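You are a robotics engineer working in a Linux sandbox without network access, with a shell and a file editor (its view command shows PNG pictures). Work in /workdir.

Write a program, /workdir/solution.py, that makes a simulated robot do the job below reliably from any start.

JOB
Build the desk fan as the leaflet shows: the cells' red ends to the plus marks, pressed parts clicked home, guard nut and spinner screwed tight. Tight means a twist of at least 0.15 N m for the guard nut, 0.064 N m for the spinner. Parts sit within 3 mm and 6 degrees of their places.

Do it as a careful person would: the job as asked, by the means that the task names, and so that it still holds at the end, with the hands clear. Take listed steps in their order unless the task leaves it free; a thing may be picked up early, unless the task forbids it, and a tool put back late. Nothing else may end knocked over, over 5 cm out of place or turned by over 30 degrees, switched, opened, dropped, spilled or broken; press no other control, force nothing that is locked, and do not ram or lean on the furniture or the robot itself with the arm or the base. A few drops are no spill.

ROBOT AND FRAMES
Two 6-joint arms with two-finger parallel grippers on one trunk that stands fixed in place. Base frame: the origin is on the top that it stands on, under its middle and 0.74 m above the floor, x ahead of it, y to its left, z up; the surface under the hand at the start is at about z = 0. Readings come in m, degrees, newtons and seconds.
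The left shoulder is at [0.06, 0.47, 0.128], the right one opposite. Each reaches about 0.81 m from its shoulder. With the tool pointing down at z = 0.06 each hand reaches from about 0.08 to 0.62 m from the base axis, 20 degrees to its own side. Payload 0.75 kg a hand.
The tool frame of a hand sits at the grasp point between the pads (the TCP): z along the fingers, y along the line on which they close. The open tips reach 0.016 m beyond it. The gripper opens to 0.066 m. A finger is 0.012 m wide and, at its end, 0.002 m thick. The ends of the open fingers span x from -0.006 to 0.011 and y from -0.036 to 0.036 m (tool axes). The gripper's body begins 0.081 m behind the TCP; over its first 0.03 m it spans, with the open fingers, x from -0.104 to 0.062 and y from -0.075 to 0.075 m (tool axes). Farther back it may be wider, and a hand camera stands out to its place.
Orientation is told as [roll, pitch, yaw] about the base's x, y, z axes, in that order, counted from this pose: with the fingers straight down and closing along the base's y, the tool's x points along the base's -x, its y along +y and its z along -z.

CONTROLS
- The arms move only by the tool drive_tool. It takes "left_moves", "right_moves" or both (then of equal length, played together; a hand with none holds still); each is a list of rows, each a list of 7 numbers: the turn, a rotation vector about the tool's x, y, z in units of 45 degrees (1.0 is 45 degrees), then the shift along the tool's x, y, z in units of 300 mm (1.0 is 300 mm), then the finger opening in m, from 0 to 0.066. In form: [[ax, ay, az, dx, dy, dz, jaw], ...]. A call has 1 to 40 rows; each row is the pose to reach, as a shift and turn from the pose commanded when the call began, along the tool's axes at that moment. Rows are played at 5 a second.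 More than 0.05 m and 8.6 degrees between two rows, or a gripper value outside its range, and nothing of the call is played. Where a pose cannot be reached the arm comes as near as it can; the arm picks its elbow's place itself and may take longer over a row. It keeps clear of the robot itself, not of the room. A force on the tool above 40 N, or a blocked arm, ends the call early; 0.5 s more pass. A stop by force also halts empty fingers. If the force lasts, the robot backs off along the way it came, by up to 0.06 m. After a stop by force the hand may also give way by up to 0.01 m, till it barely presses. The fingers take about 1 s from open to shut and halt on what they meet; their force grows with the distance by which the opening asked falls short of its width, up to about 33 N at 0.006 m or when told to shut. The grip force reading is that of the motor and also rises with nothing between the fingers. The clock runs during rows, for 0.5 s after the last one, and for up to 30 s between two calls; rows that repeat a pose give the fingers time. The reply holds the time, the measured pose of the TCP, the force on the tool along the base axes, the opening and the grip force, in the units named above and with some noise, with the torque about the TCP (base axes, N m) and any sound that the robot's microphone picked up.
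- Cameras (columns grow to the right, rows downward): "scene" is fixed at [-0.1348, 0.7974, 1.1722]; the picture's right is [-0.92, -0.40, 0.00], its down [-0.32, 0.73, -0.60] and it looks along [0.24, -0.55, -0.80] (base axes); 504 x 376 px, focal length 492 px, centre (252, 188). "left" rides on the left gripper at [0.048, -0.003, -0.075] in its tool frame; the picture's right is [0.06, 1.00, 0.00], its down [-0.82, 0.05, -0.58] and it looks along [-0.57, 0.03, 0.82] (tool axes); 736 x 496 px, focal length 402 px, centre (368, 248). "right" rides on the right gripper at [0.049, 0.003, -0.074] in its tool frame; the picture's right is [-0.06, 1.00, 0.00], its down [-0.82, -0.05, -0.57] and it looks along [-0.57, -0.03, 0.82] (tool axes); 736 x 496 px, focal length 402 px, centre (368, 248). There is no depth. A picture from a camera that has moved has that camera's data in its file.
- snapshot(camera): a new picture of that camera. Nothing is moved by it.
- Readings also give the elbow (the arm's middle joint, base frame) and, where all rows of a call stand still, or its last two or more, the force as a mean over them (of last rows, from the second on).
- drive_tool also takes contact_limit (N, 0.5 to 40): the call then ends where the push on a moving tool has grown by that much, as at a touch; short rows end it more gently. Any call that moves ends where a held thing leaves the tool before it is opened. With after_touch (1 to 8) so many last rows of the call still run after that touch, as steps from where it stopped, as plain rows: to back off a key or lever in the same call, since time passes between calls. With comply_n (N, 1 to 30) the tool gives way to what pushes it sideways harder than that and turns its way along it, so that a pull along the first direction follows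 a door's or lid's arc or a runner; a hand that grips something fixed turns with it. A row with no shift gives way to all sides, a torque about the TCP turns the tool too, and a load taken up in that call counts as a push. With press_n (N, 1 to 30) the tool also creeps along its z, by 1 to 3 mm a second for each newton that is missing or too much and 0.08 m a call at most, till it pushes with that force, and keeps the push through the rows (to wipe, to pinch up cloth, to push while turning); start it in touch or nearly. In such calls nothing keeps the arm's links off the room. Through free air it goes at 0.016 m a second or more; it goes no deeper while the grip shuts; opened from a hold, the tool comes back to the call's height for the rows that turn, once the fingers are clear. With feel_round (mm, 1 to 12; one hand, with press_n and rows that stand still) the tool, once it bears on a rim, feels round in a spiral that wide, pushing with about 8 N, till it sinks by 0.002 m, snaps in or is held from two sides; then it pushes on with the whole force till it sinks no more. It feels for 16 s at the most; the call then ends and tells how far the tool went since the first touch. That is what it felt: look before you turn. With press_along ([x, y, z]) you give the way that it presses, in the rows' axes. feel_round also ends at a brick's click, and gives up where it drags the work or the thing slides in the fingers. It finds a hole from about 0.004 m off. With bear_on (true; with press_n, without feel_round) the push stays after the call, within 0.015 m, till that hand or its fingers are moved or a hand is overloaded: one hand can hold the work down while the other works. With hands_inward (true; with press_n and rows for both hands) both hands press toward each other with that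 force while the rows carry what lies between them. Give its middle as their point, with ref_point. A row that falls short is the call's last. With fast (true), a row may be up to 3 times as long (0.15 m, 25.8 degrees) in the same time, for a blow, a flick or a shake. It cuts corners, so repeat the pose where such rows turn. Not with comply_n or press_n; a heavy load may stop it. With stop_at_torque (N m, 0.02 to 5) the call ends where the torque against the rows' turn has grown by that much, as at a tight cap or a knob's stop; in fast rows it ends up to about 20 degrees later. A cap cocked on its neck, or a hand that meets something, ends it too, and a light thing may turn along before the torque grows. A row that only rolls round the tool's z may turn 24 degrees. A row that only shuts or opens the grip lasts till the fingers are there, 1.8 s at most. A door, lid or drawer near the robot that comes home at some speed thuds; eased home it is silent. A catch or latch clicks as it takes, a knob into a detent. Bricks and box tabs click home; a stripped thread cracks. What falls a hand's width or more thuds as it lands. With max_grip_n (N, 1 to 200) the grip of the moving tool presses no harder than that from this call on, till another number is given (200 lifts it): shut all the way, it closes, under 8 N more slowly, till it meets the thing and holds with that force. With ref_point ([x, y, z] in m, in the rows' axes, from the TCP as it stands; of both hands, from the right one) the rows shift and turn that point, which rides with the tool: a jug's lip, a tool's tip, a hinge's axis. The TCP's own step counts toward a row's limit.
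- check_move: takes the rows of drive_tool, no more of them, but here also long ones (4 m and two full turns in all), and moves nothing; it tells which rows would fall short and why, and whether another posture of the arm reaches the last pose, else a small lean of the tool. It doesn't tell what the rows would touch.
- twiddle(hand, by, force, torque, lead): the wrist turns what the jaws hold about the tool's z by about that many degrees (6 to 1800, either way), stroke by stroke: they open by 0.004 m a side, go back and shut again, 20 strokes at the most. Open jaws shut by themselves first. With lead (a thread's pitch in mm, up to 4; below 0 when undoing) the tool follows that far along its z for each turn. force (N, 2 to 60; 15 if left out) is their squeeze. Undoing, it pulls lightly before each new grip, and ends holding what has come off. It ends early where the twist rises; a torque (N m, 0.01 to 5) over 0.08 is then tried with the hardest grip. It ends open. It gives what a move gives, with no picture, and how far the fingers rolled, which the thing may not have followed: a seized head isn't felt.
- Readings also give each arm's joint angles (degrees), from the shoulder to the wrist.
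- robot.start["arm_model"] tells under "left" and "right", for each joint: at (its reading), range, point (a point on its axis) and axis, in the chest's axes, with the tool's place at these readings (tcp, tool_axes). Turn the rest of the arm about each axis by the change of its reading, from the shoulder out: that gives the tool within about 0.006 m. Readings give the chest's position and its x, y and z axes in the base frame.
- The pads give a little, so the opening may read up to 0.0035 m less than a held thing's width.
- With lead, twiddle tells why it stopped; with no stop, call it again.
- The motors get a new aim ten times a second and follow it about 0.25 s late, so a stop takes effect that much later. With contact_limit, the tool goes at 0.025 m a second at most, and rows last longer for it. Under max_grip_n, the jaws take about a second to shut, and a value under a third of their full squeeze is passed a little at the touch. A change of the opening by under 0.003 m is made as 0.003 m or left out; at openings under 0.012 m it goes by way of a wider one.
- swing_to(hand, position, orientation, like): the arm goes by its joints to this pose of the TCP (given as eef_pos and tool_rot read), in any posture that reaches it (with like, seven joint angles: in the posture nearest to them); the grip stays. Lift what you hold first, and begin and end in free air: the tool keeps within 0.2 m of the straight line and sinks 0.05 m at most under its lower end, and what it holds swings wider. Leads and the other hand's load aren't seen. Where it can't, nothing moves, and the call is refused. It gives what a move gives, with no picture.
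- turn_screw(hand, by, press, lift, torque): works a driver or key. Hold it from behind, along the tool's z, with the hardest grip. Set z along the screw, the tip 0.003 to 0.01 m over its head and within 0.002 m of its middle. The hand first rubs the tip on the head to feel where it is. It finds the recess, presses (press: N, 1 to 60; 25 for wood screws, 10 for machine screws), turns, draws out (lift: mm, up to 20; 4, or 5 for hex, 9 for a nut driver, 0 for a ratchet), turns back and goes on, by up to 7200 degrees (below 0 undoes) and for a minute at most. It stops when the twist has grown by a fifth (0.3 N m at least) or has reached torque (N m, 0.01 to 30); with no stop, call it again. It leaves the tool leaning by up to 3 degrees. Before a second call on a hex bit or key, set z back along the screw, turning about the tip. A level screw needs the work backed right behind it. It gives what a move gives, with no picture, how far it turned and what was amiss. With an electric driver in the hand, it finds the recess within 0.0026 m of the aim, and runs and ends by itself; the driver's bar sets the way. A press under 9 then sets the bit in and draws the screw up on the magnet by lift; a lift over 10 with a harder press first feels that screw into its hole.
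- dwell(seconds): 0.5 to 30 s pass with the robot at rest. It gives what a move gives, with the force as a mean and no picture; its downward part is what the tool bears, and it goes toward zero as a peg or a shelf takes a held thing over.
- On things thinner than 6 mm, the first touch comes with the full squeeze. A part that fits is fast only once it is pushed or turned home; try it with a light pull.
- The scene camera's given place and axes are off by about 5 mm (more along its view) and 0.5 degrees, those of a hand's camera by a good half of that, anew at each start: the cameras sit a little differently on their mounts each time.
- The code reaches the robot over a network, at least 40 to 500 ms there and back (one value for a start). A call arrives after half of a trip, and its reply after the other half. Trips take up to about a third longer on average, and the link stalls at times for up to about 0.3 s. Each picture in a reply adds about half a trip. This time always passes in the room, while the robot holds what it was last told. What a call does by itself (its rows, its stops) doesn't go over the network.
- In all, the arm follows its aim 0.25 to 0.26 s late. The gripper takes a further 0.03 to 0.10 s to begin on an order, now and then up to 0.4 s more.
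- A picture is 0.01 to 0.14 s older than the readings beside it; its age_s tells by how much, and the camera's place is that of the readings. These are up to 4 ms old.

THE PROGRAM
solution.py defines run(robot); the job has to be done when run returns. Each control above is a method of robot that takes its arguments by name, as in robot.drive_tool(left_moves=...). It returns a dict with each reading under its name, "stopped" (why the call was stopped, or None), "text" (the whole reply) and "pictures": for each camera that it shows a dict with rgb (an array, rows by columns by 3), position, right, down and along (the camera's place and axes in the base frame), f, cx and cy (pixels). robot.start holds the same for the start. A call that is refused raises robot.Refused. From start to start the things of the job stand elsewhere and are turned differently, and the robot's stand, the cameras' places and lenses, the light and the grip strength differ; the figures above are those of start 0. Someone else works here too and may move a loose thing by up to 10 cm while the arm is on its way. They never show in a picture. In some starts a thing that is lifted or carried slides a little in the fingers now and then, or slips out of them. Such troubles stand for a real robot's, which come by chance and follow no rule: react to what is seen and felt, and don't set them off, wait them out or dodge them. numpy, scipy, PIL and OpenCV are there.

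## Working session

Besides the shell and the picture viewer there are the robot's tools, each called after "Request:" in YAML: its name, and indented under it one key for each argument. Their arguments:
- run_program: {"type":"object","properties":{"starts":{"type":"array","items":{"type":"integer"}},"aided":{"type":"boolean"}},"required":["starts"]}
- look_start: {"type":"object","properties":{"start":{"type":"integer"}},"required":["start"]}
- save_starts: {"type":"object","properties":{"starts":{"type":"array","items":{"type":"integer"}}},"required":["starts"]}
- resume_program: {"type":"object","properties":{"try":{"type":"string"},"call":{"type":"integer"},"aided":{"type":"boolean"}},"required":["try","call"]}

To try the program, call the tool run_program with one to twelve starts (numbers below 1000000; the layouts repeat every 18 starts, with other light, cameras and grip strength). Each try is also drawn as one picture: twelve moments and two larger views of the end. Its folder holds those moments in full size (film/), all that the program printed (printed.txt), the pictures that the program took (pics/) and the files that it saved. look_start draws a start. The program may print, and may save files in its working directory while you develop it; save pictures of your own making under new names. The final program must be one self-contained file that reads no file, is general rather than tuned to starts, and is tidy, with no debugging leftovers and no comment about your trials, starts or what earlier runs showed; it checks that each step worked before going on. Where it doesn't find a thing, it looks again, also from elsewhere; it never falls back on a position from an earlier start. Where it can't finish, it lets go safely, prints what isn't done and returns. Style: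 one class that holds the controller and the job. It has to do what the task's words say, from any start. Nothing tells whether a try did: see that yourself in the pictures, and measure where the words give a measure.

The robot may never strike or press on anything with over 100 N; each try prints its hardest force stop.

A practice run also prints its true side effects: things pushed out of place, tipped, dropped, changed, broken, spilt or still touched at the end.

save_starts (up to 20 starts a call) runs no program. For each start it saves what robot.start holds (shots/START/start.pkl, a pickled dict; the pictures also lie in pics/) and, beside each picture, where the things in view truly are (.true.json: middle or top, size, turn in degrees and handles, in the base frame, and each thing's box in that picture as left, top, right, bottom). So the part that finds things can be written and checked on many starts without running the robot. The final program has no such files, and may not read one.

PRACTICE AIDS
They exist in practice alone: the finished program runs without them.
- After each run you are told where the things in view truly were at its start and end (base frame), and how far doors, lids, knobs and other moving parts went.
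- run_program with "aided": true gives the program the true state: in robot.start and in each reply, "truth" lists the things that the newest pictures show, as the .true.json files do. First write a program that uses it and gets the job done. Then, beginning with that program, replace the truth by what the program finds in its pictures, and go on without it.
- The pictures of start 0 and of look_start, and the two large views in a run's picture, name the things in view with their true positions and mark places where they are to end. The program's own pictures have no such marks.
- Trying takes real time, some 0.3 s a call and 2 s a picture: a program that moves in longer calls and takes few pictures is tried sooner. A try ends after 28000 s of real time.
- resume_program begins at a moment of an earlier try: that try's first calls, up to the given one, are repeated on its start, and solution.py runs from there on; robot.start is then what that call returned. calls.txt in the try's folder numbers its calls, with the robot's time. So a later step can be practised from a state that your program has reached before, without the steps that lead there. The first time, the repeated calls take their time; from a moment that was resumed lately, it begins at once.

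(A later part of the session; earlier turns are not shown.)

```bash
cd /workdir; cat src/70_job.py | head -420
```

```text
    # ------------------------------------------------------------ picking up and setting down

    def round_about(self, part):
        """What the hand has to keep clear of while it takes the part: not what the part lies on."""
        near = 40 if part.pose[2, 3] > 1 else 0
        fixtures = [f for f in self.fixtures if distances(f.kind.blocks, f.pose, [upright(part.pose)[:3, 3]])[0] > near]
        return fixtures + (self.standing(part) if part.seat is None else self.loose(part))

    def appraise(self, arm, part, hold, lean, things):
        """How good a grip is, with the fingers leaning about the line on which they close. None if it is no good."""
        grasp = raised(hold.tips, hold.lift * abs(np.sin(np.radians(lean)))) @ rot_y(lean) @ inverse(TIPS)
        tool = part.pose @ grasp
        reach = min(slack(arm, tool), slack(arm, raised(tool, 30)))
        if reach < 0:
            return None
        gaps = np.minimum(hold.width + np.array([20, 12, 7] if part.seat is None else [part.kind.opening]), WIDEST)
        room, gap = max((min(self.clearance(tool, gap, things), (gap - hold.width) / 2), gap) for gap in gaps)
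        key = (arm.name, id(part), id(hold), lean)
        q = solve(arm.name, tool)
        flaws = 4 * max(self.tried.count(key) - 1, 0) + max(LOADED_ELBOW - q[2], 0) / 2 * (part.name == "foot")
        score = min(room, 8) + min(reach, 12) / 2 - abs(lean) / 4 - abs(q[5]) / 100 - hold.cost - flaws
        return SimpleNamespace(score=score, easy=min(room, reach) > 3 and not flaws, key=key, arm=arm, width=hold.width,
                               grasp=grasp, gap=gap) if room > 1.5 else None

    def placing(self, arm, part, grip, goal):
        """Of the turns in which a part, held thus, fits a goal, the one that suits the arm best. None if none does.

        A plan keeps more to spare than is needed once the part is in the hand."""
        in_fan, spare, options = goal[2, 3] > 1, -2 * (arm.part is part), []
        things = self.fixtures + (self.loose(part) if in_fan else self.standing(part))
        gap = min(part.kind.grips[0].width + part.kind.opening, WIDEST)
        for turn in part.kind.turns:
            tool = goal @ rot_z(turn) @ inverse(grip)
            reach = min(slack(arm, raised(tool, up)) for up in (0, part.kind.entry + 25))
            if reach > spare and self.clearance(tool, gap, things) > 1 + spare:
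                room = self.clearance(raised(tool, 8), gap, self.fan if in_fan else things)
                options.append((min(reach, 12) + min(room, 6) - abs(solve(arm.name, tool)[5]) / 60, turn))
        return rot_z(max(options)[1]) if options else None

    def choose(self, part, goals):
        """The best hand and grip to take the part to one of the goals, upright if that can be."""
        things, chosen = self.round_about(part), []
        for most in range(0, 1 + (part.kind.lean if any(goal[2, 3] > 1 for goal in goals) else 40), 10):
            plans = [self.appraise(arm, part, hold, lean, things)
                     for arm in self.free_arms(part.pose[:3, 3]) for hold in part.kind.grips for lean in {most, -most}]
            for plan in sorted(filter(None, plans), key=lambda plan: -plan.score):
                if (any(self.placing(plan.arm, part, inverse(plan.grasp), goal) is not None for goal in goals)
                        and not self.meets_itself(plan.arm, part.pose @ plan.grasp, plan.gap)):
                    chosen.append(plan)
                    break
            if chosen and chosen[-1].easy:
                break
        return max(chosen, key=lambda plan: plan.score, default=None)

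    def take(self, part, goals):
        """Picks the part up so that it can be brought to one of the goals. Returns the arm, or None if no grip serves."""
        if self.holder(part):
            return self.holder(part)
        plan = self.choose(part, goals)
        if plan is None:
            return None
        self.tried.append(plan.key)
        arm, tool = plan.arm, part.pose @ plan.grasp
        arm.jaw = WIDEST if from_base(arm, tool) > NEAR_BASE else plan.gap
        self.travel(arm, self.lifted(arm, tool, tool[2, 3] + 60))
        stayed = self.locate(arm, part, 40)
        if stayed:
            arm.jaw = plan.gap
            over = np.clip(part.kind.height + 8 - (plan.grasp @ TIPS)[2, 3], 15, 22)
            self.glide(arm, raised(part.pose @ plan.grasp, over), speed=20)
            stayed = self.locate(arm, part)
        if not stayed:
            raise Setback(f"the {part.name} has moved")
        self.sink(arm, part.pose @ plan.grasp)
        grip = inverse(self.tool(arm)) @ part.pose
        grip[1, 3] = inverse(plan.grasp)[1, 3]
        self.set_jaw(arm, 0)
        self.play(arm, [arm.aim] * 2)
        if not max(plan.width - 4, 1) < self.gap(arm) < plan.width + 2:
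            self.set_jaw(arm, plan.gap)
            raise Setback(f"the fingers have not got hold of the {part.name}")
        arm.part, arm.grip, arm.first_grip, arm.width = part, grip, grip, self.gap(arm)
        if loaded(arm) and self.lane:
            self.glide(arm, shift(*(self.lane[-1] - self.lane[0])[:2, 3], 1) @ self.tool(arm), speed=8, free=False)
        self.rise(arm, 35)
        self.measure_grip(self.look(arm), again=False)
        return arm

    def let_go(self, arm, part):
        self.push(arm, 0)
        arm.part = None
        self.set_jaw(arm, self.gap(arm) + part.kind.opening)
        self.rise(arm, 45)

    def set_down(self, arm, goals):
        """Stands the held part on the mat, at the first of the goals that the arm can serve.

        A part that has swung between the pads swings back as it meets the mat."""
        def grip():
            return arm.first_grip if tipped(arm) > 12 else arm.grip

        part = arm.part
        turns = ((goal, self.placing(arm, part, grip(), goal)) for goal in goals)
        goal = next((goal @ turn for goal, turn in turns if turn is not None), None)
        if goal is None:
            raise Setback(f"there is no place to set the {part.name} down")
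        self.travel(arm, raised(goal, 25) @ inverse(grip()))
        with suppress(Setback):
            self.measure_grip(self.look(arm))
            self.sink(arm, raised(goal, 2) @ inverse(grip()), within=1.0)
        if arm.part is None:
            raise Setback(f"the {part.name} slipped out of the fingers")
        self.glide(arm, raised(goal, -1.5) @ inverse(grip()), free=False)
        part.pose, part.seat = upright(self.tool(arm) @ grip()), None
        self.let_go(arm, part)
        self.locate(arm, part, 30)

    def hinders(self, thing, site, margin=0):
        """Whether a part would lie in the foot's way or under it, or too near the guards when its turn comes."""
        guard, names = imagined("back guard", site @ on_axis(0)), list(KIT)
        if any(apart(thing, imagined("foot", t)) < 8 + margin for t in self.lane[1:]):
            return True
        if norm((thing.pose - site)[:2, 3]) > thing.kind.radius + 190:
            return False
        if names.index(thing.kind.name) > names.index("back guard") and (
                apart(thing, guard) < 12 + margin
                or distances(guard.kind.blocks, guard.pose, [thing.pose[:3, 3]])[0] < 58 + margin):
            return True
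        return apart(thing, imagined("foot", site)) < 22 + margin

    def free_spots(self, part):
        """Some clear places for the part, within easy reach and not far from where it is."""
        here, spots = part.pose[:2, 3], []
        others = self.standing(part) + self.fixtures
        places = [np.array([x, y]) for x in range(120, 521, 20) for y in range(-420, 421, 20)]
        for at in sorted(places, key=lambda at: norm(at - here)):
            spot = imagined(part.name, shift(*at) @ rot_z(yaw_of(part.pose)))
            rim = carry(spot.pose, spot.kind.rim)
            if (240 < min(norm(at - shoulder[:2]) for shoulder in SHOULDERS.values()) < 500
                    and all(norm(at - other[:2, 3]) > 30 for other in spots)
                    and distances(STAND, np.eye(4), rim).min() > 75
                    and all((planes[:, :3] @ rim.T + planes[:, 3:]).max(0).min() > 40 for planes in self.walls)
                    and not self.hinders(spot, self.site, 12) and all(apart(spot, other) > 28 for other in others)):
                spots.append(spot.pose)
                if len(spots) == 10:
                    break
        return spots

    def relocate(self, part):
        """Takes the foot to the site, and any other part to a clear place. Failing that, it goes back where it stood."""
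        spots = [self.site] if part.name == "foot" else self.free_spots(part)
        arm = self.take(part, spots)
        if arm is None:
            raise Setback(f"the {part.name} cannot be moved")
        self.set_down(arm, spots + [part.pose] * bool(part.pose[2, 3] < 1))

    # ------------------------------------------------------------ joining

    def line_up(self, arm):
        """Measures the part in the hand and the fan under it, in one picture."""
        view = self.look(arm)
        self.measure_grip(view)
        self.watch_fan(view)

    def over_place(self, arm, up):
        """The tool's pose that has the held part so high over its place, and there clear of its spring."""
        return self.place_of(arm.part) @ shift(arm.part.kind.spring * (up > 0), 0, up) @ inverse(arm.grip)

    def height(self, arm):
        return self.miss(arm, self.over_place(arm, 0))[2]

    def check_level(self, arm):
        if tipped(arm) > 3 + 2 * len(self.tried):
            raise Setback(f"the {arm.part.name} has tipped in the fingers")

    def approach(self, arm, seat):
        """Brings the held part to just over its seat. Since it hides much of the fan, the first look is from aside."""
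        self.check_level(arm)
        part, entry = arm.part, arm.part.kind.entry
        part.seat, turn = seat, self.placing(arm, part, arm.grip, self.fan[0].pose @ seat)
        if turn is None:
            raise Setback(f"the {part.name} cannot reach its place as it is held")
        part.seat = seat @ turn
        aside = [self.over_place(arm, entry + 45) @ shift(25, y) for y in (70, -70)]
        for view in self.look_from(arm, sorted(aside, key=lambda tool: from_base(arm, tool))):
            self.watch_fan(view)
        self.travel(arm, self.over_place(arm, entry + 22))
        self.line_up(arm)
        self.sink(arm, self.over_place(arm, entry + 8), within=1.0, deep=2.0)
        self.line_up(arm)
        self.check_level(arm)
        self.sink(arm, self.over_place(arm, entry + 2))

    def lower(self, arm):
        """Works the held part down toward its seat, until it is there or gets no further."""
        clicks, lowest, stalls = self.clicks, self.height(arm), 0
        while self.clicks == clicks and lowest > 1.5 and stalls < 3:
            goal = self.over_place(arm, max(self.height(arm) - 4 - stalls, 0.5))
            self.creep(arm, goal, free=False)
            if norm(self.miss(arm, goal)[:2]) > 0.7:
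                self.trim(arm, goal, free=False)
            lowest, stalls = (self.height(arm), 0) if self.height(arm) < lowest - 0.8 else (lowest, stalls + 1)

    def bear_down(self, arm):
        """Pushes on the held part, and harder whenever it stops, until it clicks or has had what its kind takes."""
        sort, clicks, force = arm.part.kind, self.clicks, 3
        while self.clicks == clicks and force <= sort.force:
            before = self.height(arm)
            if not self.push(arm, force, self.over_place(arm, 0.5 * (force == 3))) or self.height(arm) < -4:
                return
            if self.height(arm) > before - 1:
                if force > 10 and self.height(arm) > sort.stall:
                    return
                force += 4

    def insert(self, arm):
        """Lowers the held part into its seat, pushes it down there and lets go."""
        part, sort, clicks = arm.part, arm.part.kind, self.clicks
        self.lower(arm)
        if self.clicks == clicks:
            self.bear_down(arm)
        home = self.clicks > clicks
        if sort.force > 10 and not home:
            with suppress(Setback):
                self.measure_grip(self.look(arm))
        if not home and self.height(arm) > sort.stall:
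            self.push(arm, 0)
            self.rise(arm, sort.entry + 15)
            raise Setback(f"the {part.name} does not go in")
        part.rise = max(self.height(arm), 0) if sort.thread else sort.perch * (not home)
        part.pose = raised(self.place_of(part), part.rise)
        self.fan.append(part)
        self.let_go(arm, part)
        if not home:
            self.verify(arm, part)

    def seated(self, arm, part):
        """Whether a part that has been left in the fan sits at its place. If it is not there at all, it is lost."""
        askew = []
        for view in chain([self.look(arm)], self.look_round(arm, carry(self.place_of(part), part.kind.shape.middle), 200)):
            for guess in ASKEW:
                part.pose = raised(self.place_of(part), part.rise) @ from_twist(guess)
                found = self.sight_fan(view, part)
                if not found or found.share > 0.6:
                    break
            if not found:
                self.find_fan()
            elif found.count > 25 and found.share > 0.6:
                part.pose = keyed(view, part.kind, part.pose)
                miss = twist_of(inverse(raised(self.place_of(part), part.rise)) @ part.pose)
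                if (norm(miss[:2]) < 2 and -4 < miss[2] < 2.2 and norm(miss[3:5]) < 3.5 + 2 * part.rise * part.kind.clicks
                        and (part.kind.period != 180 or abs(miss[5]) < 4)):
                    return True
                askew.append(part.pose)
                if len(askew) == 2:
                    break
        if not askew:
            self.lose(part, "is not in its place")
        part.pose = askew[-1]
        return False

    def verify(self, arm, part):
        """A part that does not sit at its place is no longer counted to the fan."""
        if not self.seated(arm, part):
            self.fan = [p for p in self.fan if p is not part]
            raise Setback(f"the {part.name} sits askew")

    def twist(self, arm):
        """The torque in N m that holds the wrist back, its own friction included."""
        return -self.read_tool(arm.name)[:3, 2] @ self.reply[arm.name + "_moment"]

    def nudge(self, arm):
        self.roll(arm, 3)
        return self.twist(arm)

    def screw_grip(self, arm, part):
        """The upright tool on the part's axis, its wrist turned back for a stroke."""
        tool = raised(self.place_of(part), part.rise + part.kind.grips[0].tips[2, 3] + TIPS[2, 3]) @ DOWN
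        return tool @ rot_z(STROKE[0] - solve(arm.name, tool)[5])

    def stroke(self, arm, part, friction):
        """Turns the gripped part as far as the wrist goes, and tells whether it has come tight.

        Pressing down keeps the foot from turning along."""
        needed = friction + part.kind.thread[1]
        while self.read_joints(arm)[5] < STROKE[1] - 5:
            self.push(arm, 6)
            free = self.roll(arm, STROKE[1] - self.read_joints(arm)[5], pace=8, stop_at_torque=0.04)
            if free and self.twist(arm) < friction + 0.05:
                break
            self.push(arm, 9)
            twists = [0.0]
            while len(twists) < 9 or (twists[-1] > needed - 0.05 and self.read_joints(arm)[5] < JOINT_RANGE[1, 5]):
                twists.append(self.nudge(arm))
                if min(twists[-2:]) > needed:
                    return True
        return False

    def screw(self, part):
        """Turns a threaded part down, stroke by stroke, until it is tight on its seat."""
        arm = max(self.free_arms(part.pose[:3, 3]), key=lambda arm: slack(arm, self.screw_grip(arm, part)) - 5 * arm.parked)
        wide, friction = part.kind.grips[0].width + part.kind.opening - 1, None
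        arm.jaw = wide
        self.travel(arm, raised(self.screw_grip(arm, part), 25))
        for _ in range(14):
            if self.watch_fan(self.look(arm), part).share > 0.6:
                part.rise = max((part.rise + part.pose[2, 3] - self.fitted("pod")[0].pose[2, 3]
                                 + self.fitted("pod")[0].seat[2, 3] - part.seat[2, 3]) / 2, 0)
            self.sink(arm, self.screw_grip(arm, part))
            self.set_jaw(arm, 0)
            self.push(arm, 3)
            if abs(self.gap(arm) + 1.5 - part.kind.grips[0].width) > 3:
                self.set_jaw(arm, wide)
                self.verify(arm, part)
                raise Setback(f"the fingers have not got hold of the {part.name}")
            if friction is None:
                self.push(arm, 9)
                friction = min(np.median([self.nudge(arm) for _ in range(5)]), 0.15)
            tight = self.stroke(arm, part, friction)
            part.rise = max(part.rise - (self.read_joints(arm)[5] - STROKE[0]) / 360 * part.kind.thread[0], 0)
            self.push(arm, 0)
            self.set_jaw(arm, wide)
            self.glide(arm, raised(self.tool(arm), 5), free=False)
            if tight:
                break
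            self.roll(arm, STROKE[0] - self.read_joints(arm)[5])
        else:
            raise Setback(f"the {part.name} does not come tight")
        part.rise = 0.0
        self.rise(arm, 40)
        self.verify(arm, part)

    def clicks_due(self):
        return sum(part.kind.clicks for part in self.fan) - self.clicks

    def press(self, part):
        """Sets the finger tips on a part and presses on it until nothing is left to click home."""
        def tool(arm, up=0):
            top = raised(self.place_of(part), part.kind.top[1] + up) @ rot_z(part.kind.top[2])
            facing = wrap(bearing(top[:3, 3] - SHOULDERS[arm.name]) - yaw_of(top))
            return top @ rot_z(180 * (abs(facing) > 90) if part.kind.period else facing) @ DOWN @ inverse(TIPS)

        arm = max(self.arms, key=lambda arm: min(slack(arm, tool(arm, 25)), 10) - arm.parked)
        arm.jaw = part.kind.top[0]
        self.travel(arm, tool(arm, 25))
        self.watch_fan(self.look(arm))
        self.sink(arm, tool(arm, 3 + 1.5 * part.rise))
        self.creep(arm, tool(arm, part.rise - 0.5), free=False)
        for force in np.linspace(4, 31, 7):
            if self.clicks_due() > 0:
                self.push(arm, force, tool(arm))
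        self.push(arm, 0)
        self.rise(arm, 30)
        part.rise = 0.0

    def stances(self, clip):
        """The level poses, as seen from the clip's place, that have one finger tip over the clip and one under its ear."""
        place, guard = self.place_of(clip), self.fitted("back guard")[0]
        things = self.loose() + self.fixtures
        for arm, heading, flip in product(self.arms, range(0, 360, 5), (90, -90)):
            stance = shift(z=3) @ rot_z(heading) @ rot_y(90) @ rot_z(flip) @ shift(z=1.5) @ inverse(TIPS)
            tools = [place @ stance @ shift(z=-back) for back in (0, 50)]
            reach = min(slack(arm, tool, LEVEL_RANGE) for tool in tools)
            if reach > 0:
                balls = hand_balls(PINCH_GAP)
                beside = (distances(guard.kind.blocks[:1], guard.pose, carry(tools[0], balls[:, :3]) * (1, 1, 0)) - balls[:, 3]).min()
                room = min(self.clearance(tool, PINCH_GAP, things) for tool in tools)
                yield min(reach, 10) + 4 * min(beside, 5) + min(room, 30), arm, stance

    def pinch(self, clip):
        """Squeezes a clip home between the fingers. A push from above would lever the pod out or tip the fan."""
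        _, arm, stance = max(self.stances(clip), key=lambda option: option[0])

        def tool(back):
            return self.place_of(clip) @ stance @ shift(z=-back)

        arm.jaw = PINCH_GAP
        self.travel(arm, tool(50))
        for back in (20, 0):
            self.watch_fan(self.look(arm))
            self.glide(arm, tool(back))
            for _ in range(6):
                if norm(self.miss(arm, tool(back))) > 0.7:
                    self.trim(arm, tool(back), movers=(0, 3, 4))
        self.set_jaw(arm, 0)
        self.play(arm, [arm.aim] * 3)
        self.set_jaw(arm, PINCH_GAP)
        self.glide(arm, tool(50), speed=20)
        clip.rise = 0.0

    def make_fast(self):
        """Presses the newest part home, and whatever may have come apart, until every click has been heard."""
        newest = self.fan[-1]
        axial = [p for p in self.fan[1:] if norm((p.seat - on_axis(0))[:2, 3]) < 1][-1:]
        for part in [newest] + [p for p in axial + self.fitted("clip") if p is not newest]:
            if self.clicks_due() > 0:
                (self.pinch if part.name == "clip" else self.press)(part)
        if self.clicks_due() > 0:
            self.verify(self.free_arms(newest.pose[:3, 3])[0], newest)
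        self.clicks += self.clicks_due()

    # ------------------------------------------------------------ the steps

    def survey(self):
        """Finds the parts, the leaflet and what else is on the mat, and calibrates the arms on the way."""
        sweeps = [self.sweep(arm, DETOURS[self.sweeps % len(DETOURS)]) for arm in self.arms]
        views, self.sweeps = sweeps[0] + sweeps[1], self.sweeps + 1
        for view in sweeps[0][:2] + sweeps[1][:2]:
            self.sight_fingers(view)
        self.recalibrate(views)
        for names in (["foot"], ["back guard", "front guard", "propeller"], ["pod", "yoke", "lid", "cell", "cap"],
                      ["nut", "spinner", "knob", "clip"]):
            self.take_stock(views, self.missing(names))
        if self.missing():
            raise Setback("not found: " + ", ".join(self.missing()))
        bare, covered = np.any([read_mat(view, self.parts) for view in views], axis=0)
        self.fixtures, leaflet = find_fixtures(covered & ~bare), find_leaflet(covered & ~bare)
        if leaflet:
            self.walls = [wedge(*leaflet), np.array([[-1, 0, 0, leaflet[0] + 185]])]
```

```bash
cd /workdir; sed -n '421,520p' src/70_job.py; cat src/80_run.py; cat src/50_arm.py
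```

```text
    def choose_site(self):
        """Where to build: in reach of both hands, with the guards' ears pointing ahead, and with little in the way."""
        options = []
        for x, y, yaw in product(range(220, 291, 10), range(-30, 41, 5), (180, 0)):
            site = shift(x, y) @ rot_z(yaw) @ inverse(on_axis(0))
            far = max(norm(shoulder[:2] - (x, y)) for shoulder in SHOULDERS.values())
            if far < 532:
                room = min([apart(imagined("foot", site), fixture) for fixture in self.fixtures] + [8])
                moves = sum(1 + p.kind.radius / 30 for p in self.parts if p.name != "foot" and self.hinders(p, site))
                options.append((moves - 3 * room + norm(IDEAL_AXIS - (x, y)) / 25 + (yaw == 0), site))
        return min(options, key=lambda option: option[0])[1]

    def find_lane(self, foot):
        """The poses through which the foot slides toward the site for as long as it is too far out to be lifted."""
        lane, step = [foot.pose], shift(*10 * unit(((self.site - foot.pose) @ on_axis(0))[:3, 3]))
        while (min(from_base(arm, lane[-1] @ on_axis(0)) for arm in self.arms) > LIFTING_REACH and len(lane) < 20
               and all(apart(imagined("foot", step @ lane[-1]), fixture) > 4 for fixture in self.fixtures)):
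            lane.append(step @ lane[-1])
        return lane * (len(lane) > 1)

    def place_foot(self):
        """Clears the site, stands the foot on it, and calibrates both arms closely there."""
        foot = next(p for p in self.parts if p.name == "foot")
        if self.site is None:
            self.site = self.choose_site()
        self.lane = self.find_lane(foot)
        for part in sorted(self.parts, key=lambda part: not self.holder(part)):
            if self.holder(part) or (part is not foot and self.hinders(part, self.site)):
                self.relocate(part)
        if not alike(foot, self.site, 8, 6):
            self.relocate(foot)
        if not alike(foot, self.site, 15, 10):
            raise Setback("the foot has not got to the site")
        for arm in sorted(self.arms, key=lambda arm: arm.parked):
            finds = [self.sight(view, foot, 40) for view in self.look_round(arm, foot.pose[:3, 3], 190)]
            if sum(found.good and alike(foot, found.pose, 8, 3) for found in finds) < 2:
                self.lose(foot, "is not on the site")
            self.note(foot, finds)
        self.recalibrate()
        foot.seat, self.lane = np.eye(4), []
        self.fan.append(foot)

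    def fetch(self, name, seat):
        """Brings a part of that kind to the seat. One that an earlier try has left askew or in the hand is gripped anew."""
        goal = self.fan[0].pose @ seat
        part = min((p for p in self.parts if p.name == name and all(p is not q for q in self.fan)),
                   key=lambda p: norm((p.pose - goal)[:2, 3]) * (not self.holder(p)))
        if not self.holder(part) and part.seat is not None and self.seated(self.free_arms(goal[:3, 3])[0], part):
            self.fan.append(part)
            return
        if self.holder(part) or part.seat is not None or not self.take(part, [goal]):
            self.relocate(part)
        arm = self.take(part, [goal])
        if arm is None:
            raise Setback(f"no grip takes the {name} to its place")
        self.approach(arm, seat)
        self.insert(arm)

    def install(self, name, index):
        if len(self.fitted(name)) <= index:
            self.fetch(name, KIT[name].seats[index])
        if KIT[name].thread:
            self.screw(self.fan[-1])
        self.make_fast()

    def recover(self):
        """Gets the hands clear after a setback, and finds what has been lost."""
        for arm in self.arms:
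            if not arm.parked and self.tool(arm)[2, 3] < 210:
                if not arm.part:
                    self.set_jaw(arm, self.gap(arm) + 6)
                with suppress(Setback):
                    self.rise(arm, 30)
        if self.last_seen is not None and self.missing():
            self.search()

    def persist(self, label, method, *arguments):
        self.tried = []
        for attempt in range(8):
            try:
                if attempt:
                    self.recover()
                getattr(self, method)(*arguments)
                return True
            except (Setback, self.robot.Refused) as trouble:
                print(f"Trouble with {label}: {trouble}.")
        return False

    def build(self):
        while self.steps and self.persist(*self.steps[0]):
            self.steps.pop(0)
        for arm in self.arms:
            for _ in range(3):
                with suppress(Setback, self.robot.Refused):
                    if arm.part:
                        self.relocate(arm.part)
                    self.park(arm)
        print("Not done: " + ", ".join(step[0] for step in self.steps) + "." if self.steps else "The fan is built.")

def run(robot):
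    FanBuilder(robot).build()
# ---------------------------------------------------------------- arms
# Joints: waist, shoulder, elbow, forearm roll, wrist pitch, wrist roll.

SHOULDERS = {"left": np.array([60.0, 470.0, 128.0]), "right": np.array([60.0, -470.0, 128.0])}
UPPER_ARM, FOREARM, WRIST, KINK = 305.85, 300.0, 199.8, 11.22
JOINT_ENDS = np.array([[-174, -103, 16, -174, 3, -174], [174, 69, 177, 174, 125, 174]])
JOINT_RANGE = np.array([[-170, -98, 26, -70, 18, -165], [170, 66, 170, 70, 122, 165]])
LEVEL_RANGE = np.array([[-170, -98, 26, -150, 30, -165], [170, 66, 170, 150, 115, 165]])
STIFFNESS = np.array([43, 265, 227, 10.4, 37, 10.4])  # N m per radian
# Degrees by which the joints sag and have play, and what a metre of the wrist's reach adds to that.
SAG = np.array([(0, 0.11, -0.35, 0, 0, 0), (0, -3.14, 0, 0, 0, 0)])
PLAY = np.array([(0.14, 0.53, 0.43, 0.13, 0.25, 0.2), (0, 1.4, 0, 0, 0, 0)])
FOOT_WEIGHT = 5.3
STILL = np.array([0.015, 0.02, 0.03, 0.04, 0.04, 0.15])
LAZY = np.array([0, 0, 1.5, 0.5, 0, 0.4])
WIDEST = 66.0
FINGER_GREY = np.array([0.97, 1.0, 0.92])

# Balls (x, y, z, radius) that fill a shut finger and the rest of the hand, in the tool's frame.
FINGER_BALLS = np.array([(-1, 1, 16, 1.2), (7, 1, 16, 1.2), (-2.5, 3, 9, 2.5), (7.5, 3, 9, 2.5), (-4, 5.5, -1, 4.5),
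                         (8, 5.5, -1, 4.5), (-7, 9, -14, 6.5), (9, 9, -14, 6.5), (-10, 13, -31, 9.5),
                         (10, 13, -31, 9.5), (-12, 15, -55, 15), (17, 15, -55, 15)])
HAND_BALLS = np.array([(0, -55, -103, 24), (0, -20, -103, 24), (0, 20, -103, 24), (0, 55, -103, 24), (42, 0, -92, 24),
                       (42, 0, -125, 26), (-45, 0, -115, 30), (-80, 0, -118, 30), (0, 0, -145, 45), (0, 0, -200, 45)])


def joint_frames(hand, q):
    """For each joint a frame on its axis, and last the tool's frame."""
    frames = [shift(*SHOULDERS[hand]) @ rot_z(q[0])]
    for link in (rot_y(q[1] + KINK), shift(z=UPPER_ARM) @ rot_y(q[2] - KINK), shift(z=FOREARM) @ rot_z(q[3]),
                 rot_y(q[4]), rot_z(q[5]), shift(z=WRIST)):
        frames.append(frames[-1] @ link)
    return frames


def forward(hand, q):
    return joint_frames(hand, q)[-1]


def joint_twists(hand, q, frame):
    """How a frame that rides on the tool moves, in its own axes, per degree of each joint."""
    return np.column_stack([adjoint(inverse(frame) @ at)[:, 3 + axis]
                            for at, axis in zip(joint_frames(hand, q), (2, 1, 1, 2, 1, 2))])


def solve(hand, tool):
    """The joints that give the tool this pose; a pose beyond reach gets a straight arm."""
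    wrist = carry(tool, (0, 0, -WRIST)) - SHOULDERS[hand]
    bend = np.arccos(np.clip((wrist @ wrist - UPPER_ARM ** 2 - FOREARM ** 2) / (2 * UPPER_ARM * FOREARM), -1, 1))
    lift = (np.arctan2(np.hypot(*wrist[:2]), wrist[2])
            - np.arctan2(FOREARM * np.sin(bend), UPPER_ARM + FOREARM * np.cos(bend)))
    rest = inverse(rot_z(bearing(wrist)) @ rot_y(np.degrees(lift + bend))) @ tool
    return np.r_[bearing(wrist), np.degrees(lift) - KINK, np.degrees(bend) + KINK, bearing(rest[:2, 2]),
                 tilt_of(rest), bearing((-rest[2, 0], rest[2, 1]))]


def from_base(arm, t):
    return norm(t[:2, 3] - SHOULDERS[arm.name][:2])


def slack(arm, tool, limits=JOINT_RANGE):
    """By how many degrees the nearest joint stays within its range; below zero the pose is out of reach.

    The elbow's degrees count less: the straighter it is, the more of its friction reads as a force."""
    q = solve(arm.name, tool) - arm.offsets[:6]
    return min(((q - limits[0]) / (1, 1, 3, 1, 1, 1)).min(), (limits[1] - q).min(), (from_base(arm, tool) - 100) / 4)


def levers(arm, q):
    """The torque on each joint, in N m, per N with which the finger tips bear down."""
    return -joint_twists(arm.name, q, shift(*(forward(arm.name, q) @ TIPS)[:3, 3]))[2] * np.degrees(1) / 1000


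def loaded(arm):
    return arm.part is not None and arm.part.name == "foot"


def dead_band(arm, q):
    """The middle and half the width of the range of commands over which friction holds the joints at q."""
    reach = (1, from_base(arm, joint_frames(arm.name, q)[4]) / 1000)
    load = np.degrees(levers(arm, q) * FOOT_WEIGHT / STIFFNESS) if loaded(arm) else 0
    return q - arm.offsets[:6] + reach @ SAG + arm.sag - load, reach @ PLAY


def aimed(arm, goal, q, movers):
    """The joints q, with the movers so changed that the finger tips, or the part that they hold, lie as at the goal.

    Two movers leave the height as it comes."""
    q, frame, count = q.copy(), arm.grip if arm.part else TIPS, len(movers)
    for _ in range(2):
        at = shift(*(forward(arm.name, q) @ frame)[:3, 3])
        q[movers] += np.linalg.solve(joint_twists(arm.name, q, at)[:count, movers], (goal @ frame - at)[:count, 3])
    return q


def straight(hand, start, end, count):
    """Joints along the tool's straight way from one pose to another."""
    turn = turn_of(inverse(start) @ end)
    return [solve(hand, pose((start @ spin(k * turn))[:3, :3], start[:3, 3] + k * (end[:3, 3] - start[:3, 3])))
            for k in np.linspace(0, 1, count + 1)]


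def paced(hand, path, speed):
    """The path's points for one row after the other: about `speed` mm apart, and easing in and out."""
    path = np.array(path)
    steps = np.abs(np.diff(path, axis=0))
    tools = [forward(hand, q) for q in path]
    moves = np.array([twist_of(inverse(a) @ b) for a, b in zip(tools, tools[1:])])
    cost = np.maximum(np.linalg.norm(moves[:, :3], axis=1) / speed,
                      np.maximum(np.linalg.norm(moves[:, 3:], axis=1), steps.max(1)) / 7.5)
    marks = np.r_[0, np.cumsum(cost + 1e-6)]
    count = int(np.ceil(marks[-1])) + (2 if marks[-1] > 2 else 0)
    rates = np.minimum(np.minimum(np.arange(1, count + 1), np.arange(count, 0, -1)) / 3, 1)
    return [np.array([np.interp(m, marks, joint) for joint in path.T]) for m in np.cumsum(rates) / rates.sum() * marks[-1]]


def hand_balls(gap):
    finger = FINGER_BALLS + (0, gap / 2, 0, 0)
    return np.vstack([finger, finger * (1, -1, 1, 1), HAND_BALLS])


def finger_corners(gap, side, z):
    """The corners of a finger's cross-section at a place along the tool."""
    middle, share = TIPS[0, 3], (TIPS[2, 3] - z) / 46
    return rectangle(middle - 5 - 16.1 * share, middle + 5 + 9.5 * share,
                     side * (gap / 2 + 4.5 * share), side * (gap / 2 + 1.8 + 19.8 * share), z)


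def fingers_shape(gap):
    fingers = [solid(finger_corners(gap, s, TIPS[2, 3]) + finger_corners(gap, s, -29), DARK) for s in (1, -1)]
    both = trimmed(shape(*fingers), lambda x, y, z: z > -19)
    both.edges[:, 12] = 0
    return both


def finger_mask(view, tool, gap):
    """The pixels that the fingers hide."""
    mask = np.zeros(view.image.shape[:2], np.uint8)
    for s in (1, -1):
        root = [c for z in (-43, -70) for c in rectangle(-26, 32, s * (gap / 2 + 5), s * (gap / 2 + 27), z)]
        for corners in (finger_corners(gap, s, TIPS[2, 3]) + finger_corners(gap, s, -43), finger_corners(gap, s, -32) + root):
            pixels = np.clip(project(view, carry(tool, corners)), -5000, 5000)
            cv2.fillConvexPoly(mask, cv2.convexHull(np.round(pixels).astype(np.int32)), 1)
    return cv2.dilate(mask, np.ones((9, 9)))


def white_balance(view, tool, gap):
    """The gains that take the camera's colour cast away, going by the grey of the fingers."""
    colour = np.median(view.image[cv2.erode(finger_mask(view, tool, gap), np.ones((41, 41))) > 0], axis=0)
    return FINGER_GREY * colour[1] / colour


# ---------------------------------------------------------------- calibration
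# The joints read a little off and the cameras sit a little off. Both are constant, so they follow
# from sightings of things that stand still on the mat, and of the fingers.

OFFSET_SIGMAS = np.r_[1.5, 1.0, 1.0, 3.5, 3.5, 3.5, 4, 4, 4, 0.35, 0.35, 0.35]
SIGHT_SIGMAS = np.array([0.35, 0.35, 0.35, 0.08, 0.08, 0.08])


def sighting(samples, noise=SIGHT_SIGMAS):
    """What the view tells of the body's pose as seen from the camera.

    Its `spot` is to stand for the body's place on the mat; it stays None for the fingers."""
    view, item = samples.view, samples.body
    gaps, weights = misfit(samples, 0.8)
    slopes = sensitivities(samples)[0] * np.sqrt(weights / 2.5)[:, None]
    known, pull = slopes.T @ slopes, slopes.T @ (gaps * np.sqrt(weights / 2.5))
    relative = inverse(view.pose) @ item.pose
    size_error = (0.3 + 3 * ramp(relative[2, 3], 220, 300)) / np.ptp(samples.pixels, axis=0).max()
    blur = noise + (0, 0, size_error * relative[2, 3], 0, 0, 0)
    spread = adjoint(inverse(relative)) * blur
    soften = np.linalg.inv(np.eye(6) + known @ spread @ spread.T)
    return SimpleNamespace(arm=view.arm, joints=view.joints, relative=relative, known=soften @ known, pull=soften @ pull,
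                           spot=None)


def camera_of(arm, joints):
    return forward(arm.name, joints + arm.offsets[:6]) @ arm.mount @ from_twist(arm.offsets[6:])


def calibrate(arms, sightings):
    """Sets the arms' offsets and the spots' poses so that they explain the sightings."""
    spots = list({id(s.spot): s.spot for s in sightings if s.spot is not None}.values())
    start = {id(node): 12 * k for k, node in enumerate(arms)}
    start.update({id(spot): 12 * len(arms) + 6 * k for k, spot in enumerate(spots)})
    size = 12 * len(arms) + 6 * len(spots)
    for tolerance in (3000, 300, 60, 20, 20):
        matrix, vector = np.zeros((size, size)), np.zeros(size)

        def add(index, slopes, known, pull):
            matrix[np.ix_(index, index)] += slopes.T @ known @ slopes
            vector[index] += slopes.T @ pull

        for arm in arms:
            add(start[id(arm)] + np.arange(12), np.eye(12), np.diag(OFFSET_SIGMAS ** -2), -arm.offsets / OFFSET_SIGMAS ** 2)
        for spot in spots:
            firm = np.array([100, 100, 0.3, 0.1, 0.1, 30]) ** -2.0
            upright = twist_of(inverse(spot.pose) @ shift(*spot.pose[:2, 3]) @ rot_z(yaw_of(spot.pose)))
            add(start[id(spot)] + np.arange(6), np.eye(6), np.diag(firm), firm * upright)
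        for s in sightings:
            joints, camera = s.joints + s.arm.offsets[:6], camera_of(s.arm, s.joints)
            index = start[id(s.arm)] + np.arange(12)
            slopes = -np.c_[joint_twists(s.arm.name, joints, camera @ s.relative), adjoint(inverse(s.relative))]
            if s.spot is None:
                where, slopes[:, :6] = forward(s.arm.name, joints), 0
            else:
                where, index, slopes = s.spot.pose, np.r_[index, start[id(s.spot)] + np.arange(6)], np.c_[slopes, np.eye(6)]
            miss = twist_of(inverse(camera @ s.relative) @ where)
            s.misfit = miss @ s.known @ miss
            trust = 1 / (1 + s.misfit / tolerance)
            add(index, slopes, trust * s.known, trust * (s.pull - s.known @ miss))
        doubt = np.linalg.inv(matrix)
        change = doubt @ vector
        for arm in arms:
            own = slice(start[id(arm)], start[id(arm)] + 12)
            arm.offsets, arm.doubt = arm.offsets + change[own], doubt[own, own]
        for spot in spots:
            spot.pose = spot.pose @ from_twist(change[start[id(spot)]:][:6])
```

```bash
cd /workdir; cat src/30_parts.py | cut -c1-170
```

```text
# ---------------------------------------------------------------- the kit
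# Each part's frame has its origin under its middle and z up, as it stands on the mat and in the fan.

def rounded(half_x, half_y, corner, z):
    return [(sx * (half_x - corner + corner * np.cos(a)), sy * (half_y - corner + corner * np.sin(a)), z)
            for sx in (1, -1) for sy in (1, -1) for a in np.linspace(0, np.pi / 2, 6)]


def trimmed(piece, keep):
    """The piece with only those edge samples for which keep(x, y, z) holds."""
    piece.edges = piece.edges[keep(*piece.edges[:, :3].T)]
    return piece


def post(*steps, colour=PALE, base=0.0):
    """Round steps of (radius, top), one upon the other."""
    profile = [(0, base)]
    for radius, top in steps:
        profile += [(radius, profile[-1][1]), (radius, top)]
    return lathe(profile + [(0, profile[-1][1])], colour)


def ring(inner, outer, z0, z1, colour=PALE):
    return lathe([(inner, z0 + 1), (inner, z0), (outer, z0), (outer, z1), (inner, z1), (inner, z0 + 1)], colour)


def puck(radius, height, chamfer, colour):
    return lathe([(0, 0), (radius, 0), (radius, height - chamfer), (radius - chamfer, height), (0, height)], colour)


def foot_shape():
    top = 19.6
    plate = solid(rounded(62.0, 68.0, 10.3, 2.2) + rounded(62.0, 68.0, 10.3, top), hides=False)
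    walls = [box(*b, 2, top, seen=False) for b in
             ((-62, -37.8, -58, 58), (37.8, 62, -58, 58), (-52, 52, -68, -57.3), (-52, 52, -2.6, 68))]
    marks = [outline(rectangle(x0, x1, y - half, y + half, 8.7))
             for y in (-43.4, -16.4) for x0, x1, half in ((2.6, 21.3, 6.9), (-18.0, -6.9, 1.1))]
    socket = shape(box(-16.2, 16.2, -12.2, 12.2, top, 33.5, hides=False), opening(-11.2, 11.2, -7.2, 7.2, 32.0, 90, 50),
                   repeated(shape(box(11.2, 16.2, -12.2, 12.2, top, 33, seen=False),
                                  box(-16.2, 16.2, 7.2, 12.2, top, 33, seen=False)), 2))
    return shape(plate, *walls, opening(-37.8, 37.8, -57.3, -2.6, top), *marks, placed(socket, shift(0, 33.0)),
                 placed(post((2.8, 28.7), base=top, colour=ANY), shift(48.0, 54.0)))


def cell_shape():
    def barrel(x0, x1, colour):
        angles = np.linspace(0, 2 * np.pi, 28, endpoint=False)
        return solid([(x, 9.0 * np.cos(a), 9.0 + 9.0 * np.sin(a)) for x in (x0, x1) for a in angles], colour)

    def terminal(x, radius):
        corners = [(radius * np.cos(a), radius * np.sin(a), 0) for a in np.linspace(0, 2 * np.pi, 28, endpoint=False)]
        return placed(outline(corners), shift(x, 0, 9) @ rot_y(90 * np.sign(x)))
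    band = 23.1
    red = barrel(band, 31.0, RED)
    red.edges[red.edges[:, 0] < band + 1e-3, 13] = ANY
    return shape(trimmed(barrel(-31.9, band, BLUE), lambda x, y, z: x < band - 1e-3), red,
                 terminal(-32.3, 6.3), terminal(31.2, 5.1))


def lid_shape():
    return box(-39.7, 39.7, -29.3, 29.3, 4.6, 18.0)


def yoke_shape():
    low, high, fork = 14.8, 21.3, 45.7
    prongs = [trimmed(box(26.9, 34.9, *sorted((4.2 * s, 10.9 * s)), fork, 58.6), lambda x, y, z: z > fork + 1e-3)
              for s in (1, -1)]
    arm = trimmed(box(26.9, 34.9, -10.9, 10.9, high, fork),
                  lambda x, y, z: ((z < fork - 1e-3) | (np.abs(y) < 4)) & ((z > high + 1e-3) | (x < 28)))
    bar = trimmed(box(-34.9, 34.9, -10.9, 10.9, low, high), lambda x, y, z: (z < high - 1e-3) | (np.abs(x) < 26))
    return shape(box(-11.2, 11.2, -6.7, 6.7, 0, low), bar, repeated(shape(arm, *prongs), 2))


def pod_shape():
    return shape(lathe([(0, 0), (22.3, 0), (25.9, 8.5), (25.9, 43.5), (24.9, 44.4), (0, 44.4)]),
                 repeated(box(25, 36.9, -4.0, 4.0, 19.4, 28.5), 2), box(-11.0, 11.0, -14.0, 14.0, 44.4, 46.3),
                 post((10.8, 58.3), base=46.3), post((2.5, 87.4), base=58.3, colour=ANY))


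def back_guard_shape():
    ear = shape(trimmed(box(65, 84.7, -8.9, 8.9, 27.0, 31.7), lambda x, y, z: x > 66),
                placed(post((3.5, 35.2), (2.5, 43.7), base=31.7), shift(76.9)))
    return shape(ring(62.7, 66.0, 15.6, 31.7), lathe([(15, 0), (26.7, 0), (26.7, 2.7), (15, 2.7)]),
                 opening(-11.2, 11.2, -14.2, 14.2, 2.7), repeated(ear, 2))


def front_guard_ears():
    return repeated(placed(ring(3.7, 8.6, 0, 4.0), shift(77.0)), 2)


def front_guard_shape():
    return shape(ring(62.9, 66.1, 0, 12.0), post((18.9, 35.3), (4.7, 40.6), base=23.9), front_guard_ears())


def propeller_hub():
    return lathe([(2.5, 19), (2.5, 0), (14.0, 0), (14.0, 19.7), (2.5, 19.7), (2.5, 19)], TEAL)


def propeller_shape():
    corners = np.array([(10.3, 10.1, 1.1), (29.2, 39.0, 0.9), (20.9, 50.4, 3.8), (9.0, 55.1, 6.3), (-4.0, 55.7, 8.4),
                        (-16.8, 53.2, 10.1), (-28.0, 46.8, 11.1), (-34.6, 34.6, 12.0), (-29.1, 34.5, 11.8),
                        (-20.0, 29.1, 11.9), (-13.5, 21.8, 11.8), (-6.9, 11.8, 11.9)])
    blade = [line(a, b, *(unit(np.cross(b - a, UP)) / 50 + s * UP for s in (1, -1)), TEAL)
             for a, b in zip(corners, corners[1:])]
    return shape(propeller_hub(), repeated(shape(*blade, solid(corners - 1.5 * UP, seen=False)), 3))


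def knob_shape():
    return puck(11.0, 13.7, 1.2, DARK)


def nut_shape():
    return lathe([(11.2, 1), (11.2, 0), (19.1, 0), (19.1, 10.5), (12.3, 10.5), (11.2, 9.3), (11.2, 1)])


def spinner_shape():
    return puck(11.1, 16.0, 1.3, PALE)


def clip_shape():
    return puck(7.5, 14.0, 1.2, ORANGE)


def cap_shape():
    return puck(18.9, 9.9, 1.3, TEAL)


def block(half_x, half_y, top, corner=0.0, at=(0, 0)):
    """A bound of something, for keeping clear of it: an upright prism with round corners."""
    return [*at, half_x, half_y, corner, top]


def disc(radius, top, at=(0, 0)):
    return block(radius, radius, top, radius, at)


def distances(blocks, t, points):
    """How far each point is from the nearest of the blocks, which stand at the pose t."""
    local = carry(inverse(t), points)[:, None]
    beyond = np.abs(local[..., :2] - blocks[:, :2]) - blocks[:, 2:4] + blocks[:, 4:5]
    flat = np.linalg.norm(np.maximum(beyond, 0), axis=2) + np.minimum(beyond.max(2), 0) - blocks[:, 4]
    beyond = np.stack([flat, local[..., 2] - blocks[:, 5]], -1)
    return (np.linalg.norm(np.maximum(beyond, 0), axis=2) + np.minimum(beyond.max(2), 0)).min(1)


def rim_points(blocks, step=12.0):
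    """Points round the outline of the blocks, at their base."""
    points = []
    for x, y, half_x, half_y, corner, _ in blocks:
        angles = np.linspace(0, 2 * np.pi, 4 * int(np.ceil(max(half_x, half_y) * 1.6 / step)), endpoint=False)
        outward = np.c_[np.cos(angles), np.sin(angles)]
        square = np.clip(outward * 1.42, -1, 1) * (half_x - corner, half_y - corner)
        points.append(np.c_[(x, y) + square + corner * outward, 0 * angles])
    return np.vstack(points)


def grips(width, z, yaws=(0, 180), at=(0, 0), cost=0.0, lift=5.0):
    """Ways to hold a part: how wide it is there, where the middle of the finger tips lies, and how it rises as they lean."""
    return [SimpleNamespace(width=width, tips=shift(*at, z) @ rot_z(yaw) @ DOWN, cost=cost, lift=lift) for yaw in yaws]


def kind(piece, colour, blocks, period, holds, seats=(), entry=0.0, top=None, parent="foot", probes=(), key=None,
         clicks=False, force=3, spring=0.0, thread=None, stall=5.0, perch=0.0, opening=12.0, lean=40):
    """What is known of a kind of part.

    period: the turn after which it looks the same (0 if round); seats: its poses in the foot's frame;
    entry: how far over its seat it first meets the fan; stall: how far over it a light push may leave it;
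    perch: how far over its seat it rests till it clicks; top: the gap, height and yaw of fingers that press on it;
    force: the hardest push in N that it gets while it is held; spring: how far a spring at its -x end has to give;
    thread: its pitch and the twist in N m that it is tightened to; opening: how far the fingers open to leave it;
    lean: how far they may lean while they fit it; probes: telling places and their colours;
    key: the small pieces by which alone its turn shows."""
    blocks = np.array(blocks, float)
    radius = (np.hypot(*(np.abs(blocks[:, :2]) + blocks[:, 2:4] - blocks[:, 4:5]).T) + blocks[:, 4]).max()
    return SimpleNamespace(shape=piece, built=piece, colour=colour, blocks=blocks, period=period, grips=holds,
                           seats=seats, entry=entry, top=top, parent=parent, probes=probes, key=key, clicks=clicks,
                           force=force, spring=spring, thread=thread, stall=stall, perch=perch, opening=opening, lean=lean,
                           turns=range(0, 360, period or 20), count=max(len(seats), 1), height=blocks[:, 5].max(),
                           radius=radius, core=blocks[0, 2:4].min(), rim=rim_points(blocks))


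def on_axis(z, x=0.0):
    return shift(x, 33, z)


DOWN = np.diag([-1.0, 1.0, -1.0, 1.0])
TIPS = shift(3, 0, 17)
ALL_ROUND = range(0, 360, 20)
CRADLE = 4.0
KIT = {
    "foot": kind(foot_shape(), PALE, [block(62, 68, 20, 10), block(17, 13, 34, at=(0, 33)), disc(4, 30, (48, 54))], 360,
                 grips(24.4, 23, at=(0, 33))),
    "cell": kind(cell_shape(), BLUE, [block(33, 9.2, 18)], 360, grips(18.2, 7, lift=-3),
                 [shift(0, -43.5, 11), shift(0, -16.5, 11)], 11, (40, 18, 90), clicks=True, force=15, spring=0.9, stall=3.5,
                 perch=2, opening=5, lean=10, probes=[((27.5, 0, 16), RED), ((-24, 0, 16), BLUE)]),
    "lid": kind(lid_shape(), PALE, [block(40, 29.5, 19)], 180, grips(59, 10),
                [shift(0, -30, 15)], 7, (20, 18, 0), clicks=True, force=23, probes=[((0, 0, 18), PALE)]),
    "knob": kind(knob_shape(), DARK, [disc(11, 14)], 0, grips(22, 6, ALL_ROUND),
                 [shift(48, 54, 22)], 10, (4, 13.7, 0), clicks=True, force=23, probes=[((0, 4, 14), DARK)]),
    "yoke": kind(yoke_shape(), PALE, [block(35, 11, 59)], 180, grips(21.6, 15),
                 [on_axis(21)], 16, (4, 21.3, 0), clicks=True, force=27, stall=7),
    "pod": kind(pod_shape(), PALE, [disc(26, 45), block(37, 4, 27), disc(11, 88)], 180,
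                grips(52, 28) + grips(52, 28, (30, 150, 210, 330), cost=4),
                [on_axis(47.8)], 15, (38, 44.4, 0), "yoke", clicks=True, force=27, stall=7),
    "back guard": kind(back_guard_shape(), PALE, [disc(66, 32), block(85, 9, 45)], 180,
                       grips(3.2, 20, at=(0, 64.4)) + grips(3.2, 20, at=(0, -64.4)),
                       [on_axis(91.3)], 15, (38, 2.7, 0), "pod", stall=3.5, probes=[((0, 0, 1), MAT)]),
    "nut": kind(nut_shape(), PALE, [disc(19, 11)], 0, grips(38, 3, ALL_ROUND),
                [on_axis(94.3)], 14, (28, 10.5, 0), "pod", thread=(1.25, 0.17), stall=10, opening=10),
    "propeller": kind(propeller_shape(), TEAL, [disc(16, 20), disc(57, 13)], 120, grips(28, 12.5, range(52, 360, 60)),
                      [on_axis(108.3)], 28, (16, 19.7, 0), "pod", force=7, stall=6),
    "spinner": kind(spinner_shape(), PALE, [disc(11, 16)], 0, grips(22, 6, ALL_ROUND),
                    [on_axis(127.9)], 9, (4, 16, 0), "pod", thread=(0.84, 0.09), stall=7, opening=10,
                    probes=[((0, 0, 16), PALE)]),
    "front guard": kind(front_guard_shape(), PALE, [disc(66, 30), disc(19, 42), block(86, 9, 5)], 180,
                        grips(37.8, 30) + grips(37.8, 30, (20, 160, 200, 340), cost=6),
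                        [on_axis(123.0)], 14, (20, 35.3, 0), "back guard", stall=2.5, probes=[((0, 10, 35), PALE)],
                        key=front_guard_ears()),
    "clip": kind(clip_shape(), ORANGE, [disc(7.5, 14)], 0, grips(15, 6, ALL_ROUND),
                 [on_axis(127.2, 77), on_axis(127.2, -77)], 9, None, "back guard", clicks=True, stall=5.5, perch=2.2),
    "cap": kind(cap_shape(), TEAL, [disc(19, 10)], 0, grips(38, 2.5, ALL_ROUND),
                [on_axis(158.8)], 7, (10, 9.9, 0), "front guard", clicks=True, force=23, probes=[((0, 0, 10), TEAL)]),
}
for kind_name, kind_of_part in KIT.items():
    kind_of_part.name = kind_name
# Once on its shaft the propeller may turn, so only its hub is looked for, and its blades may hide anything.
KIT["propeller"].built = shape(propeller_hub(), tubes=[(0, 0, 14, 56, 1, 12)])
```

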